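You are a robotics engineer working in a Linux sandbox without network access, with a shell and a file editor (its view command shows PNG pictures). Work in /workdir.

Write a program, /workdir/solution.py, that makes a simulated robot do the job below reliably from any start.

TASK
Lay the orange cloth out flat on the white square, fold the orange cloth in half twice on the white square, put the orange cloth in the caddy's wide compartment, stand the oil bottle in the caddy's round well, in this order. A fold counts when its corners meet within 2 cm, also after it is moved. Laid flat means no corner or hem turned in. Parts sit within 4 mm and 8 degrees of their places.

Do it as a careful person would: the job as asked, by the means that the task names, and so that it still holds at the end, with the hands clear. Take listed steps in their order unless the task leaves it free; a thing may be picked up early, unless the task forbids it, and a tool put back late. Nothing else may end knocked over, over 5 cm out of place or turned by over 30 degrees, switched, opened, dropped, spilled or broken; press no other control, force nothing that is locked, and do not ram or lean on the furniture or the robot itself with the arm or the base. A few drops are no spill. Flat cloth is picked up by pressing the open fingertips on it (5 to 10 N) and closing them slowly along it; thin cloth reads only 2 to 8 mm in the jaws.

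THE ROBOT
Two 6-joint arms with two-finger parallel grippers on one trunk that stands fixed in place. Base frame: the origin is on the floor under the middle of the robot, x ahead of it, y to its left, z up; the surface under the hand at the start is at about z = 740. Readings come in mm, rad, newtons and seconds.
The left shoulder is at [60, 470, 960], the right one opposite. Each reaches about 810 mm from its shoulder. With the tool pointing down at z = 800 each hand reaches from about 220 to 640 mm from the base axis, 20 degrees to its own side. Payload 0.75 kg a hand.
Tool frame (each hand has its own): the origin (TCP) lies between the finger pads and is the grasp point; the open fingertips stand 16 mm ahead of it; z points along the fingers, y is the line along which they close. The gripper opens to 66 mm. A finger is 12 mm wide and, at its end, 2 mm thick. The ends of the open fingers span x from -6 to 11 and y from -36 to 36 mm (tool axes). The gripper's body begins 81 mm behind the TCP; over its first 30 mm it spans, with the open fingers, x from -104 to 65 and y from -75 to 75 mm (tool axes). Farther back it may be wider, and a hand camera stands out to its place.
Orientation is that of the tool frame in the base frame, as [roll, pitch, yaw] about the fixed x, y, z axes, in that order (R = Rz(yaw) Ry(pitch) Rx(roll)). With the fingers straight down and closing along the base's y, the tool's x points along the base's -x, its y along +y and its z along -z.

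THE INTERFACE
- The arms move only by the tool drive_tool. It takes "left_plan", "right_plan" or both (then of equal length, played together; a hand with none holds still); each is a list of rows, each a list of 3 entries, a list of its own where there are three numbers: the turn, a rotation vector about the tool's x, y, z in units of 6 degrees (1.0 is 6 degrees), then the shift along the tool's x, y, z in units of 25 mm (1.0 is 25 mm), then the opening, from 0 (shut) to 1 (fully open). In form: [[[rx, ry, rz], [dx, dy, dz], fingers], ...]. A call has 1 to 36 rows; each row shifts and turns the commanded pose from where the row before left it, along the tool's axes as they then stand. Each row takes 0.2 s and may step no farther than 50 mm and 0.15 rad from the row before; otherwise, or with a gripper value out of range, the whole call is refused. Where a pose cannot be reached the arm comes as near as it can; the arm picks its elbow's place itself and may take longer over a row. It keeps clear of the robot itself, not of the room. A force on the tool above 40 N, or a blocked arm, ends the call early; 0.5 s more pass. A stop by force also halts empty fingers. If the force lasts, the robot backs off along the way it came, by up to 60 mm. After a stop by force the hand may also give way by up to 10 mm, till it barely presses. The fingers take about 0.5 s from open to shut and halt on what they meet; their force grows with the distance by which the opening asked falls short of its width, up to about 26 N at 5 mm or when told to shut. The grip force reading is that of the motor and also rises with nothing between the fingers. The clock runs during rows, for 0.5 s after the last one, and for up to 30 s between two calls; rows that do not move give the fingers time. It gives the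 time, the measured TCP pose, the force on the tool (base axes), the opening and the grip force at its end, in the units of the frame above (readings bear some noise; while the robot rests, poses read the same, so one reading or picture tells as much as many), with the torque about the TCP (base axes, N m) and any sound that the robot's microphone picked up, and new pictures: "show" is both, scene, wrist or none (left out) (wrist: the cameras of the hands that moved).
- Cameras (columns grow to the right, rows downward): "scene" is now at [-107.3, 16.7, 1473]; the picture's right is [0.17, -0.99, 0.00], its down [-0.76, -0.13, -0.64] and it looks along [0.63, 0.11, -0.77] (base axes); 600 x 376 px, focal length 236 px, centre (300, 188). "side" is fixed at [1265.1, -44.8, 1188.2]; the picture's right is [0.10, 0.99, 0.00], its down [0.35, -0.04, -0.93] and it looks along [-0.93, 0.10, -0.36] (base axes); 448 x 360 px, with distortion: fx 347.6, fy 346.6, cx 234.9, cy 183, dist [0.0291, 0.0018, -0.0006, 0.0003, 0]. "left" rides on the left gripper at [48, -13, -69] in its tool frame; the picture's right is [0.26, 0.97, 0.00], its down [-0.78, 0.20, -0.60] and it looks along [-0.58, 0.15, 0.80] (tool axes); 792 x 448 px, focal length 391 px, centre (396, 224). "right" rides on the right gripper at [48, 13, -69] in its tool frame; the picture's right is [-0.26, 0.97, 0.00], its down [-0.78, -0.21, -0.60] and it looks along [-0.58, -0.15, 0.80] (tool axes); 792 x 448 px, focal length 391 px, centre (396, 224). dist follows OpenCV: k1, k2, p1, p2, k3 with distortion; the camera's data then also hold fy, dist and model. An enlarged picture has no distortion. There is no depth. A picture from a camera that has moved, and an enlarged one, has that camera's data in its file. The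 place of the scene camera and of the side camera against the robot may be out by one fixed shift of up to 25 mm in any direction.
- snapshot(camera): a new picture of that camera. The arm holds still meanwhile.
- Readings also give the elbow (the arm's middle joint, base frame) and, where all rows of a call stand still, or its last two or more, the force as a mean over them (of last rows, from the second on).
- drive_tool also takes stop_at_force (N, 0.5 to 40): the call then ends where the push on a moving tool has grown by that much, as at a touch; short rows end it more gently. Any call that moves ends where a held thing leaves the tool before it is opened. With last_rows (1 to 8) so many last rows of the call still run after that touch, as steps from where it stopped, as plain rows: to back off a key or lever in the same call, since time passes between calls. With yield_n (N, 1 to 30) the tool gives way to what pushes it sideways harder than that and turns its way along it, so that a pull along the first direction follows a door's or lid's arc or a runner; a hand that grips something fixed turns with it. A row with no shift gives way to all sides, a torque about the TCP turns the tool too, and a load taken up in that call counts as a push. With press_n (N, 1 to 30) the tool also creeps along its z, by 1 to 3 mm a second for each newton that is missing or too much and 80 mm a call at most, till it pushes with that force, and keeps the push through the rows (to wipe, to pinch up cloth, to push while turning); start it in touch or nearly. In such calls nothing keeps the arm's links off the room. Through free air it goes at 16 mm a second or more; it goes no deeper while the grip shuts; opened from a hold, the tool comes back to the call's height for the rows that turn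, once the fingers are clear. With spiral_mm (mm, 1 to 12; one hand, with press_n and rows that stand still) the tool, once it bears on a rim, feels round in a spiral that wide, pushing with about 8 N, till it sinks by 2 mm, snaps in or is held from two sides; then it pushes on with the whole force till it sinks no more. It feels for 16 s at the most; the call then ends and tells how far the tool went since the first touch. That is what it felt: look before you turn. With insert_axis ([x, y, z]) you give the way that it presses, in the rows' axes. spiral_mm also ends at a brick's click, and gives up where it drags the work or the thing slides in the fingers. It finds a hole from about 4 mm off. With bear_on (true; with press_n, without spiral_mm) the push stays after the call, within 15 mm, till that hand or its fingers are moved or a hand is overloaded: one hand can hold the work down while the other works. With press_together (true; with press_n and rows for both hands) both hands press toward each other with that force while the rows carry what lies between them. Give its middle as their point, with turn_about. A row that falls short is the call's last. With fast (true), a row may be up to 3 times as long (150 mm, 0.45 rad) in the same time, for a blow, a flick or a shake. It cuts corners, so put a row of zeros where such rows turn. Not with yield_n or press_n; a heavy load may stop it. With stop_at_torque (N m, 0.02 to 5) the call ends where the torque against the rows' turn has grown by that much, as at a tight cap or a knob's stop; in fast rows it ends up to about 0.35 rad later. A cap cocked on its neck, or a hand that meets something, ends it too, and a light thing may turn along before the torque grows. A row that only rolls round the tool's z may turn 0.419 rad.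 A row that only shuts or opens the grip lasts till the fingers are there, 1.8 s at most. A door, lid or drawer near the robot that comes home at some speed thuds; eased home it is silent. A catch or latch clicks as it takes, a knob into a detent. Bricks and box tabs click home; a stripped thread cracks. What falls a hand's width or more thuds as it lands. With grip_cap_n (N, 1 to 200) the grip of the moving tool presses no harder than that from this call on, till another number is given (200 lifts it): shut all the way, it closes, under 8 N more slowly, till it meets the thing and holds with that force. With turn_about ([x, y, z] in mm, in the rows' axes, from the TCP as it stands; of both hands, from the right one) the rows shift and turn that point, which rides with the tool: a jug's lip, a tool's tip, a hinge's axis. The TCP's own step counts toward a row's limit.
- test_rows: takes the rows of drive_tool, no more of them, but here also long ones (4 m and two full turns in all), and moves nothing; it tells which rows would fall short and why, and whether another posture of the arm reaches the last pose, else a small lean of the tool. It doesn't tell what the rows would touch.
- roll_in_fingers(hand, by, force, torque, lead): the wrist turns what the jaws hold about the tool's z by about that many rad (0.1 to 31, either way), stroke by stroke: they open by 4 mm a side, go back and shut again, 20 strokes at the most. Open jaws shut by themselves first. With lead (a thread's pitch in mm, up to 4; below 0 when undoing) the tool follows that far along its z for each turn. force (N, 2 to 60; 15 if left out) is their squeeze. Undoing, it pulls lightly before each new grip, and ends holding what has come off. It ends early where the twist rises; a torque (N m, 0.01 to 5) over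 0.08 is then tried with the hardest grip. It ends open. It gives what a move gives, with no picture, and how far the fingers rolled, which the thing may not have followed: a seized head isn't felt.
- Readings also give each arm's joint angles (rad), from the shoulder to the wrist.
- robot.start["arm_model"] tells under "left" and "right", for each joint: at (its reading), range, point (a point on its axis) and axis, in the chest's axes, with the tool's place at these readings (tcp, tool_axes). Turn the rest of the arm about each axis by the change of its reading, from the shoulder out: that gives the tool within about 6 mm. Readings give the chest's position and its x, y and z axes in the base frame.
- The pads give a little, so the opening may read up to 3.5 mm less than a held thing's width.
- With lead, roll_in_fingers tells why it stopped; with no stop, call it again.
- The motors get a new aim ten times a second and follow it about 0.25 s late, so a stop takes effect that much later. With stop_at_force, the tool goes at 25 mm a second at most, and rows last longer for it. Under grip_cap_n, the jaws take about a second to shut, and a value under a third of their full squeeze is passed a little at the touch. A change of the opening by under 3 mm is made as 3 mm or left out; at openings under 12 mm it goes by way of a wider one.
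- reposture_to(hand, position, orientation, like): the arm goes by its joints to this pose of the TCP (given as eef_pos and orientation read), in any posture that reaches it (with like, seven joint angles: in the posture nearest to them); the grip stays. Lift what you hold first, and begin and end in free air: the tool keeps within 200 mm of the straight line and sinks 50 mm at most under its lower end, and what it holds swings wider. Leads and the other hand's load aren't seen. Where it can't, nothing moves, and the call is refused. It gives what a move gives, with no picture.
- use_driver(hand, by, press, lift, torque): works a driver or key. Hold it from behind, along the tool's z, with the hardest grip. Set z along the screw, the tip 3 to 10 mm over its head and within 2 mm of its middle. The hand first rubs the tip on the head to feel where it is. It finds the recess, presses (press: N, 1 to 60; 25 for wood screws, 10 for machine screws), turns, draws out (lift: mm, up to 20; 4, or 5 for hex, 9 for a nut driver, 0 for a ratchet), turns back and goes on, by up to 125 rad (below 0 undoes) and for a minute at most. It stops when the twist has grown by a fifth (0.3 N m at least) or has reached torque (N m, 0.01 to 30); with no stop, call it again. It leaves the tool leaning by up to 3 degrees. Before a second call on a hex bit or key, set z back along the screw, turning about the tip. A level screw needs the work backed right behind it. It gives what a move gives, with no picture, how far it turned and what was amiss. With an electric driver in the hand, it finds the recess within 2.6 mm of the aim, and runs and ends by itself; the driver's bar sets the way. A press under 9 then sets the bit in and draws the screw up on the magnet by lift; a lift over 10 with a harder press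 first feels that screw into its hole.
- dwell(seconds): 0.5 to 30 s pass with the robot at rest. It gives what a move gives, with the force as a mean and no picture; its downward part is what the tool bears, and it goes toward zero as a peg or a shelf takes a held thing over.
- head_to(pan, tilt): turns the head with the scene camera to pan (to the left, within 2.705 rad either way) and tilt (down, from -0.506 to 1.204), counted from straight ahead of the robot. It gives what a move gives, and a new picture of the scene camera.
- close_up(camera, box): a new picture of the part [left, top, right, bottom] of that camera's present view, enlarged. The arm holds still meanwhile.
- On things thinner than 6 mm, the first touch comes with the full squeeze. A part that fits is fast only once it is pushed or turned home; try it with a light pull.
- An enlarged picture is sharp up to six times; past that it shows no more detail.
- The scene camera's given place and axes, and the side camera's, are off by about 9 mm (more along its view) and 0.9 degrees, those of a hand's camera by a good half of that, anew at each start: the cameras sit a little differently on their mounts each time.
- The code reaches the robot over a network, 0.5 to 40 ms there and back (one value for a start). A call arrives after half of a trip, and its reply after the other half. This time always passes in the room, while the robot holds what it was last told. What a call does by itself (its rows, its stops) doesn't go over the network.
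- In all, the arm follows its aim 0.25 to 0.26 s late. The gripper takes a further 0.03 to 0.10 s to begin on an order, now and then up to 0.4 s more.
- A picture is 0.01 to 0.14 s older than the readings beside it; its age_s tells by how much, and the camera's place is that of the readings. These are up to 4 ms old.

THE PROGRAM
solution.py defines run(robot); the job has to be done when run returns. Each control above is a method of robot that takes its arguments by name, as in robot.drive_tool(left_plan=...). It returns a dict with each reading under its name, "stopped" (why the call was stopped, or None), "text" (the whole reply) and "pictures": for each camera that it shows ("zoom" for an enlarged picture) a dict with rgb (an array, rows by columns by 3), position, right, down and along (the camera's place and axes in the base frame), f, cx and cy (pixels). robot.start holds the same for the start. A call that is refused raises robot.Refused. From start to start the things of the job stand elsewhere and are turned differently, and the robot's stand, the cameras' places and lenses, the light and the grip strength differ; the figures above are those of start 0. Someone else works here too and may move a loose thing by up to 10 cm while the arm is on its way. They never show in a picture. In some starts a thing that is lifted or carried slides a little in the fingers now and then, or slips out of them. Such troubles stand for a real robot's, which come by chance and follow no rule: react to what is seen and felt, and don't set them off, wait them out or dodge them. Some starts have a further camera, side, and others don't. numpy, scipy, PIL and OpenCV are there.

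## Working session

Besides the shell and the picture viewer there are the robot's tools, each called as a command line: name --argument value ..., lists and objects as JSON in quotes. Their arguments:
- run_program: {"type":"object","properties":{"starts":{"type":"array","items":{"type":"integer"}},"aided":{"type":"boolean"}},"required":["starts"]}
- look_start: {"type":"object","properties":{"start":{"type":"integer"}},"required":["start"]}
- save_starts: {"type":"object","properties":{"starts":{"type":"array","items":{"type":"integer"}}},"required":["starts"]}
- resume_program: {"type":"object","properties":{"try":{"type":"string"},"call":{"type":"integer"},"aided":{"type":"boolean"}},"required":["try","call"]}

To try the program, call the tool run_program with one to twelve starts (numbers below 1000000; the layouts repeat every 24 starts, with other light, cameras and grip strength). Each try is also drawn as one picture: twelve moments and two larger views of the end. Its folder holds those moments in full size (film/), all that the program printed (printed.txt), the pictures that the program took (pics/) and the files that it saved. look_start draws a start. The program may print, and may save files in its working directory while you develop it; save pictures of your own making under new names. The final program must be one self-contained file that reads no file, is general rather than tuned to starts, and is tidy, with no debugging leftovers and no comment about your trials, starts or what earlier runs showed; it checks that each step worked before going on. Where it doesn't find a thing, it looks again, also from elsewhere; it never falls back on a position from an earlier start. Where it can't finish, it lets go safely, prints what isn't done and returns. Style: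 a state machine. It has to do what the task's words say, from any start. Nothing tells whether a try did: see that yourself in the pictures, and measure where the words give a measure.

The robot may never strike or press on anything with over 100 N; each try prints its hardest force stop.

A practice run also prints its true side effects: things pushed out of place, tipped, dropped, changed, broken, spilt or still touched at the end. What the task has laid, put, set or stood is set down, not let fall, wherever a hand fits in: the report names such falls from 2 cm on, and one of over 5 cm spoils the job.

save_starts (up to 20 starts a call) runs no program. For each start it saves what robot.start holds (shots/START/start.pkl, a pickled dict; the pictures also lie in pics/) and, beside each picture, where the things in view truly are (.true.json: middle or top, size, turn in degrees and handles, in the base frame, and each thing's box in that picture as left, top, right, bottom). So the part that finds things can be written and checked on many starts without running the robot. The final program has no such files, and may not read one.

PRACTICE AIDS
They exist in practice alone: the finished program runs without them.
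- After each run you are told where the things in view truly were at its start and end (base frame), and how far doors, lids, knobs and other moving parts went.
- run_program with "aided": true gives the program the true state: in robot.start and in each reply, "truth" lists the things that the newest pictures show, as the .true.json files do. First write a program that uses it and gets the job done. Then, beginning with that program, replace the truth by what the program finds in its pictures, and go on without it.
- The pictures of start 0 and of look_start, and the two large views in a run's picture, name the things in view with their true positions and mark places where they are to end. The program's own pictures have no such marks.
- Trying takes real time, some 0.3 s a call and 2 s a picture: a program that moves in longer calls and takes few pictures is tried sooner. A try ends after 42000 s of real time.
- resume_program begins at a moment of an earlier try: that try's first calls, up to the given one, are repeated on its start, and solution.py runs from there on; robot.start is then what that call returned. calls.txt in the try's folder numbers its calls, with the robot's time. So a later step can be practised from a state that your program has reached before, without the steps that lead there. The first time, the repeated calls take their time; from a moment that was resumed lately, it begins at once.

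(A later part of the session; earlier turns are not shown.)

View /workdir/pics/m.png

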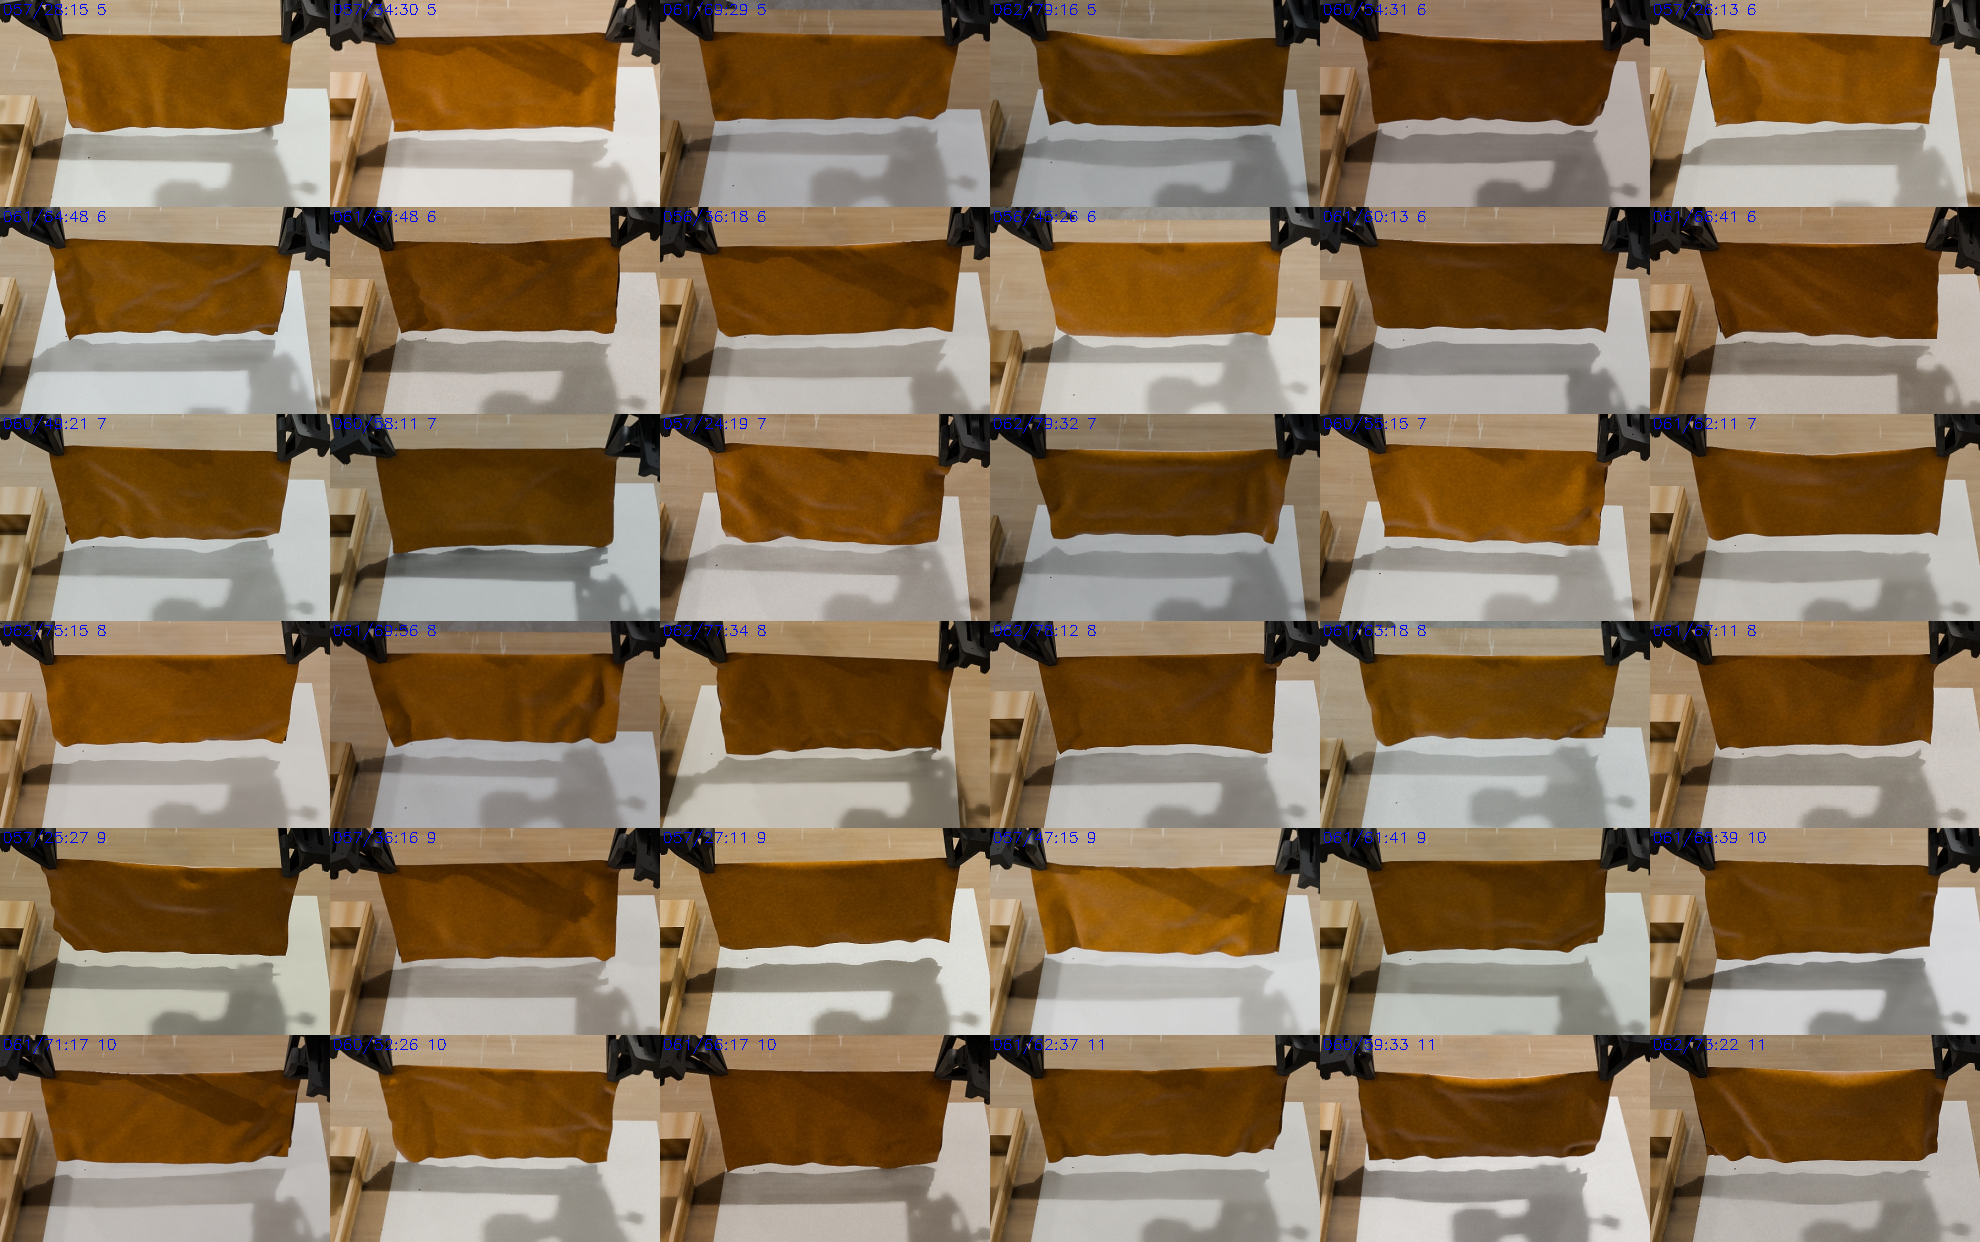

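```bash
cd /workdir; ls; wc -l src/*.py
```

```text
__pycache__
an1.py
an10.py
an11.py
an12.py
an13.py
an14.py
an15.py
an16.py
an17.py
an2.py
an28.py
an29.py
an3.py
an30.py
an31.py
an32.py
an33.py
an34.py
an35.py
an36.py
an37.py
an38.py
an39.py
an4.py
an40.py
an41.py
an42.py
an43.py
an44.py
an45.py
an46.py
an47.py
an48.py
an49.py
an5.py
an50.py
an51.py
an52.py
an53.py
an54.py
an55.py
an56.py
an57.py
an58.py
an59.py
an6.py
an60.py
an61.py
an62.py
an63.py
an64.py
an65.py
an66.py
an67.py
an68.py
an69.py
an7.py
an70.py
an71.py
an72.py
an73.py
an74.py
an8.py
an9.py
build.sh
cm.py
ed.py
final.sh
fm.sh
fv.sh
lib.py
mk.sh
mont.py
ms.sh
old
pics
pv.sh
pz.py
quarters.pkl
runs
seq.sh
shots
sl.sh
solution.py
src
start0
sur
t1.py
t2.py
tips.pkl
v.sh
vz.py
xv.sh
zq.py
zs.sh
zz.py
   332 src/base.py
   205 src/cloth.py
    19 src/e1.py
    36 src/e2.py
    80 src/e3.py
   102 src/e4.py
    25 src/exp_common.py
    53 src/grip.py
   326 src/handling.py
   120 src/job_bottle.py
   268 src/job_flat.py
   120 src/job_fold.py
   177 src/job_look.py
     4 src/main.py
    51 src/r10.py
    33 src/r11.py
    22 src/r12.py
    19 src/r13.py
    33 src/r14.py
    11 src/r15.py
     7 src/r16.py
     2 src/r17.py
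    21 src/r18.py
     2 src/r19.py
     2 src/r20.py
     7 src/r21.py
     6 src/r22.py
    14 src/r23.py
    13 src/r24.py
    20 src/r25.py
    41 src/r26.py
    14 src/r27.py
    21 src/r28.py
     5 src/r29.py
    63 src/r3.py
    15 src/r30.py
     8 src/r31.py
     6 src/r32.py
     6 src/r33.py
    10 src/r34.py
    26 src/r35.py
    25 src/r36.py
    10 src/r37.py
     8 src/r38.py
     5 src/r39.py
    85 src/r4.py
    15 src/r40.py
    24 src/r41.py
    23 src/r42.py
    36 src/r43.py
    19 src/r44.py
    47 src/r5.py
    31 src/r6.py
    72 src/r7.py
    24 src/r8.py
    18 src/r9.py
    27 src/stack.py
    99 src/things.py
   234 src/vision.py
   141 src/x1.py
    11 src/x2.py
    49 src/x3.py
    57 src/x4.py
    55 src/x5.py
  3460 total
```

```bash
cd /workdir; cat src/job_fold.py; cat src/job_look.py
```

```text
    # ------------------------------------------------------------ states that fold the cloth and put it away

    def fold_once(self):
        """Lifted by the middles of its side hems, the cloth hangs in half; it is laid down so, spine first."""
        arms, corners = self.arms, Sheet(self.cloth).corners
        pinches = []
        for hand, near, far in (("left", 3, 2), ("right", 0, 1)):
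            along = unit(corners[far] - corners[near])
            middle = (corners[near] + corners[far]) / 2 - 2.5 * along  # a longer near half would swing aside
            pinches.append(Pinch.along_hem(hand, middle, along, self.cloth.middle - middle, 11.0, 40.0, True))
        if not all(map(self.on_table, pinches)):
            return self.take_hem
        if pinches[0].yaw < 0:
            pinches[0].face_about()  # the left hand needs half a turn to the right for the second fold
        if not self.handler.pinch(pinches):
            self.handler.let_go(HANDS)
            return self.survey
        self.inset = self.cloth.depth(arms.pose("left")[0]) + 40.0 * abs(pinches[0].tilt)  # a slanted pleat swings the flap farther
        span = norm(arms.pose("left")[0] - arms.pose("right")[0])
        room = (SQUARE - np.mean(Sheet(self.cloth).sides[1::2])) / 2 - 8
        end = np.array([max(self.square[0] - 158, 345.0 if self.square[1] > -30 else 0.0),
                        self.square[1] + np.clip(60 - self.square[1], 8 - room, room)])
        if not self.handler.lay(end + [200, 0], end, 132.0, span + 2, ease=4.0):
            self.handler.let_go(HANDS)
            return self.survey
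        self.spine_end = arms.pose("right")[0][:2]
        self.handler.let_go(["right"], sweep=(-22.0, 0.0))
        return self.fold_twice

    def fold_twice(self):
        """The left hand, which has kept its hold, folds the strip's left half onto the right one."""
        self.park(["right"])
        sheet = Sheet(self.cloth) if self.see_cloth() else None
        start = self.arms.pose("left")[0][:2]
        along = unit(self.spine_end - start)
        edge = sheet and crossing((start, along), (sheet.corners[0], unit(sheet.corners[1] - sheet.corners[0])))
        if edge is None or norm(edge - self.spine_end) > 35 or not 125 < sheet.sides[0] < 175:
            self.handler.let_go(["left"])
            return self.survey
        stretch = max(norm(edge - SHOULDER["left"][:2]) - 707, 0.0)  # so does the lean that a long reach forces on the hand
        self.handler.fan(edge + turned([9.0 - self.inset - stretch / 4, -2.0], bearing(along)))
        self.spent["spine"] = 0
        return self.pat_corner

    def pat_corner(self):
        """A finger smooths down the four corners, where a curled one would prop up the others."""
        self.step_aside()
        if self.see_cloth() is None:
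            return self.survey
        sheet = Sheet(self.cloth)
        pinch = Pinch("right", sheet.corners[1] - 3.0 * sheet.inward[1], sheet.inward[1], FULL_OPEN)
        if self.on_table(pinch):
            self.handler.smooth([pinch])
            self.park(["right"])
        return self.check_quarter

    def check_quarter(self):
        self.step_aside()
        if self.see_cloth() is None:
            return self.survey
        sides = Sheet(self.cloth).sides
        if sides.min() < 130 or sides.max() > 185:
            return self.survey
        return self.check_corners

    def check_corners(self):
        sheet = Sheet(self.cloth)
        spread = corner_spread(self.look_beside(sheet.corners[1]), sheet.corners[1], sheet.yaw)
        self.done[1] = spread is None or spread < CORNERS_MEET
        return self.take_spine if self.done[1] or self.arms.last["time_s"] > REFOLD_LIMIT else self.shake_out

    def shake_out(self):
        """A fold that has missed is undone by a pleat of its top corner, to be made anew."""
        self.done = [False] * len(self.STEPS)
        self.spent["lay"] = self.spent["short"] = 0
        if self.see_cloth() is None:
            return self.survey
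        sheet = Sheet(self.cloth)
        pinch = Pinch("right", sheet.corners[1] + 24 * sheet.inward[1], sheet.inward[1], 46.0)
        return self.draw_out(pinch) if self.on_table(pinch) else self.take_tip

    def take_spine(self):
        """The left hand takes the middle of the last fold, which faces the caddy and wraps all the layers."""
        if not self.find_caddy():
            return None
        if not self.spend("spine", len(SCOOPS)):
            return self.shake_out
        corners = Sheet(self.cloth).corners
        depth, rise, thinnest, thickest = SCOOPS[self.spent["spine"] - 1]
        self.handler.scoop(corners[2:].mean(0), turned(unit(corners[2] - corners[3]), -np.pi / 2), depth, rise)
        if self.handler.holds("left") and thinnest < self.arms.width("left") < thickest:
            return self.stow_cloth
        self.handler.slip_off(["left"])
        return self.check_quarter

    def stow_cloth(self):
        """Trailing behind the hand, the folded cloth slides over the caddy's wall and sinks into the compartment.

        The hand rights itself on the way, since a leaning gripper would reach as far as the bottle.
        """
        arms = self.arms
        tip, axes = arms.aim("left")
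        arms.move({"left": [(raised(tip[:2] - 30 * unit(axes[:2, 2]), TABLE + 38),)]}, speed=110)
        middle, way = self.well - WELL_TO_COMPARTMENT * heading(self.caddy_yaw), heading(self.caddy_yaw + np.pi / 2)
        path = ((-175, 75, SCOOP_LEAN), (-70, 66, 0.7), (-20, 44, 0.4), (20, 34, 0.1), (55, 34, 0.08))
        self.handler.put_down({"left": [(raised(middle + gone * way, TABLE + height), leant(attitude(self.caddy_yaw), -way, lean))
                                        for gone, height, lean in path]}, 85)
        self.handler.let_go(["left"], floor=CADDY_FLOOR + 6)
        return self.check_stowed

    def check_stowed(self):
        """A quarter that covers the middle of the compartment's floor lies within its walls."""
        self.step_aside()
        if self.see_cloth():
            return self.check_quarter
        if len(covered_floor(self.see_caddy(), self.well, self.caddy_yaw)) < 6:
            return self.survey
        self.done[2] = True
        return self.take_bottle


# ---------------------------------------------------------------- the job

NEAR, FAR = (3, 0), (2, 1)  # the corners for the left and the right hand
TIME_LIMIT, REFOLD_LIMIT = 2200.0, 1400.0  # seconds
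CORNERS_MEET = 22.0
TURNED_IN = 9.5  # a corner that looks cut off by more is folded
CURLED = {3: 4.3, 0: 6.0}  # a near corner that looks cut off by more points up
SCOOPS = ((16, 12, 3.3, 7.5), (19, 10, 3.3, 7.5), (13, 12, 3.3, 7.5), (22, 8, 3.0, 9.0),
          (16, 4, 2.0, 14.0), (22, 0, 2.0, 14.0), (28, 0, 2.0, 14.0))  # depth, rise, thinnest and thickest hold


class Job:
    """A state machine: each state is a method that acts, checks the outcome and gives the next state, or None."""

    STEPS = ("lay the cloth flat on the square", "fold it in half twice", "put it in the caddy", "stand the bottle in the well")
    HEAD_POSES = ((0.0, 0.85), (-0.25, 0.95), (0.25, 0.75))

    def __init__(self, robot):
        self.robot = robot
        self.arms = Arms(robot)
        self.eyes = Eyes(robot, self.arms)
        self.handler = Handler(self.arms)
        self.done = [False] * len(self.STEPS)
        self.spent = collections.Counter()
        self.random = np.random.default_rng(0)
        self.square, self.view, self.cloth = None, None, None
        self.well, self.caddy_yaw, self.grip = None, 0.0, None
        self.just_held, self.flaps, self.cuts = [], [], None
        self.wear = np.zeros(4)  # how often each corner has been pinched
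        self.spine_end, self.inset = None, 0.0

    def run(self):
        state = self.find_square
        while state and (self.arms.last["time_s"] < TIME_LIMIT or self.done[0]):
            try:
                state = state()
            except self.robot.Refused:
                state = self.start_over if self.spend("refusal", 3) else None
        try:
            self.free_hands()
            self.step_aside()
            self.park(["right"])
        except self.robot.Refused:
            print("Not done: take the hands clear")
        for step, done in zip(self.STEPS, self.done):
            if not done:
                print("Not done:", step)

    def spend(self, what, most):
        """Counts an attempt; False once there have been too many."""
        self.spent[what] += 1
        return self.spent[what] <= most

    def free_hands(self):
        if self.grip:
            self.leave_bottle()
        if self.handler.held:
            self.handler.let_go(list(self.handler.held))

    def start_over(self):
        for hand in HANDS:
            self.arms.take_over(hand)
        self.free_hands()
        return self.find_square if self.square is None else self.take_bottle if self.done[2] else self.survey

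    # ------------------------------------------------------------ moving about and looking

    def park(self, hands=HANDS, wide=True):
        """Lifts the hands and takes them to the sides, out of the scene camera's way."""
        paths = {}
        for hand in hands:
            tip, axes = self.arms.aim(hand)
            place = np.array([340.0, 470.0 * SIDE[hand], 1010.0])
            if not wide:
                place = np.array([np.clip(tip[0], 330.0, 520.0), self.square[1] + 250.0 * SIDE[hand], 900.0])
                place[1] = SIDE[hand] * max(SIDE[hand] * place[1], 230.0)
            if norm(tip - place) > 30:
                paths[hand] = [(raised(tip, max(tip[2], 840.0)), axes), (place, attitude(-0.3 * SIDE[hand]), 36.0)]
        if paths:
            self.arms.move(paths, speed=240)
        for hand in hands:
            if hand in self.arms.unsure or norm(self.arms.miss(hand)) > 14:
                self.arms.take_over(hand)

    def step_aside(self):
        """Takes the left hand out of the view of the caddy and the bottle."""
        tip, axes = self.arms.aim("left")
        place = np.array([290.0, 610.0, 1030.0])
        if norm(tip - place) > 30:
            self.arms.move({"left": [(raised(tip, max(tip[2], 930.0)), axes), (place, attitude(0.5))]}, speed=240)

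    def find_square(self):
        """Finds the white square, and from the hands' pictures of it how the arms and cameras truly sit."""
        self.park()
        self.eyes.turn_head(*self.HEAD_POSES[self.spent["square"]])
        middle = rough_square(self.eyes.scene(raised(rectangle(np.array([520.0, 20.0]), (680, 800)), TABLE)))
        if middle is not None:
            scene = self.eyes.scene(raised(rectangle(middle, SQUARE + 130), TABLE))
            self.square = self.eyes.calibrate(middle, scene, self.shots_around(middle))
        if self.square is not None:
            return self.take_tip
        return self.find_square if self.spend("square", len(self.HEAD_POSES) - 1) else None

    def shots_around(self, middle):
        shots = {hand: [] for hand in HANDS}
        for around, distance, height in ((1.6, 370, 260), (2.4, 270, 330), (1.4, 250, 280), (1.8, 220, 180)):
            paths = {}
            for hand in HANDS:
                tip = raised(middle + distance * heading(SIDE[hand] * around), TABLE + height + 20 * self.spent["square"])
                tip[0] = np.clip(tip[0], 290.0, 560.0)
                toward = middle - tip[:2]
                paths[hand] = [(tip, attitude(bearing(toward), np.arctan2(norm(toward), height) - 0.42), FULL_OPEN)]
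            self.arms.move(paths, speed=240)
            self.arms.rest(HANDS, show="wrist")
            for hand in HANDS:
                shots[hand].append(self.eyes.raw_wrist(hand))
        return shots

    def see_cloth(self):
        zone = rectangle(self.square + [0, -170], (680, 820))
        outline = orange_outline(self.eyes.scene(raised(zone, TABLE)), self.square)
        if outline is not None:
            low, high = outline.points.min(0), outline.points.max(0)
            zone = rectangle((low + high) / 2, np.maximum(high - low + 70, (200, 460)))
            self.view = self.eyes.scene(raised(zone, TABLE))
            outline = orange_outline(self.view, self.square) or outline
        self.cloth = outline
        return outline

    def look_down(self, hand, place, back, z, tilt):
        """A hand's picture from above a place."""
        yaw = radial(hand, place)
        spot, tip = place - back * heading(yaw), self.arms.aim(hand)[0]
        height = max(z, TABLE + BOTTLE_HEIGHT + 45)
        self.arms.move({hand: [(raised(tip, max(tip[2], height)),),
                               (raised(spot, height), attitude(yaw, tilt), FULL_OPEN), (raised(spot, z),)]})
        self.arms.rest([hand], show="wrist")
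        return self.eyes.wrist(hand)

    def look_beside(self, place):
        """The right hand's close-up of a place on the table, from low on its right."""
        tip = raised(place - [0, 55], TABLE + 25)
        self.arms.move({"right": [(tip + 85 * UP, attitude(np.pi / 2), FULL_OPEN), (tip,)]})
        self.arms.rest(["right"], show="wrist")
        view = self.eyes.close_up("right", self.eyes.wrist("right"), raised(rectangle(place + [-7, 17], (90, 100)), TABLE))
        self.park(["right"])
        return view

    def caddy_views(self):
        """Pictures of the caddy and the bottle: the scene camera's, and as long as more are wanted, the left hand's."""
        self.step_aside()
        yield self.see_caddy()
        for offset in ((20, 420), (100, 300), (-60, 560)):
            view = self.look_down("left", self.square + offset, 0.0, TABLE + 300, 0.55)
            self.note_caddy(view)
            yield view
        self.step_aside()

    def see_caddy(self):
        view = self.eyes.scene(raised(rectangle(self.square + [20, 420], (520, 560)), CADDY_TOP))
        self.note_caddy(view)
        return view

    def note_caddy(self, view):
        """Finds the well and the caddy's heading; a well that is hidden keeps its last place."""
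        well = find_well(view, self.square + [100, 330], 140)
        if well is not None:
            self.well, self.caddy_yaw = well, caddy_yaw(view, well)

    def find_caddy(self):
        return any(self.well is not None for _ in self.caddy_views())

    def on_table(self, pinch):
        offset = pinch.middle - self.square
        return bool(pinch.stance) and offset[0] > 14 - TABLE_FRONT and offset[1] > 14 - TABLE_RIGHT
```

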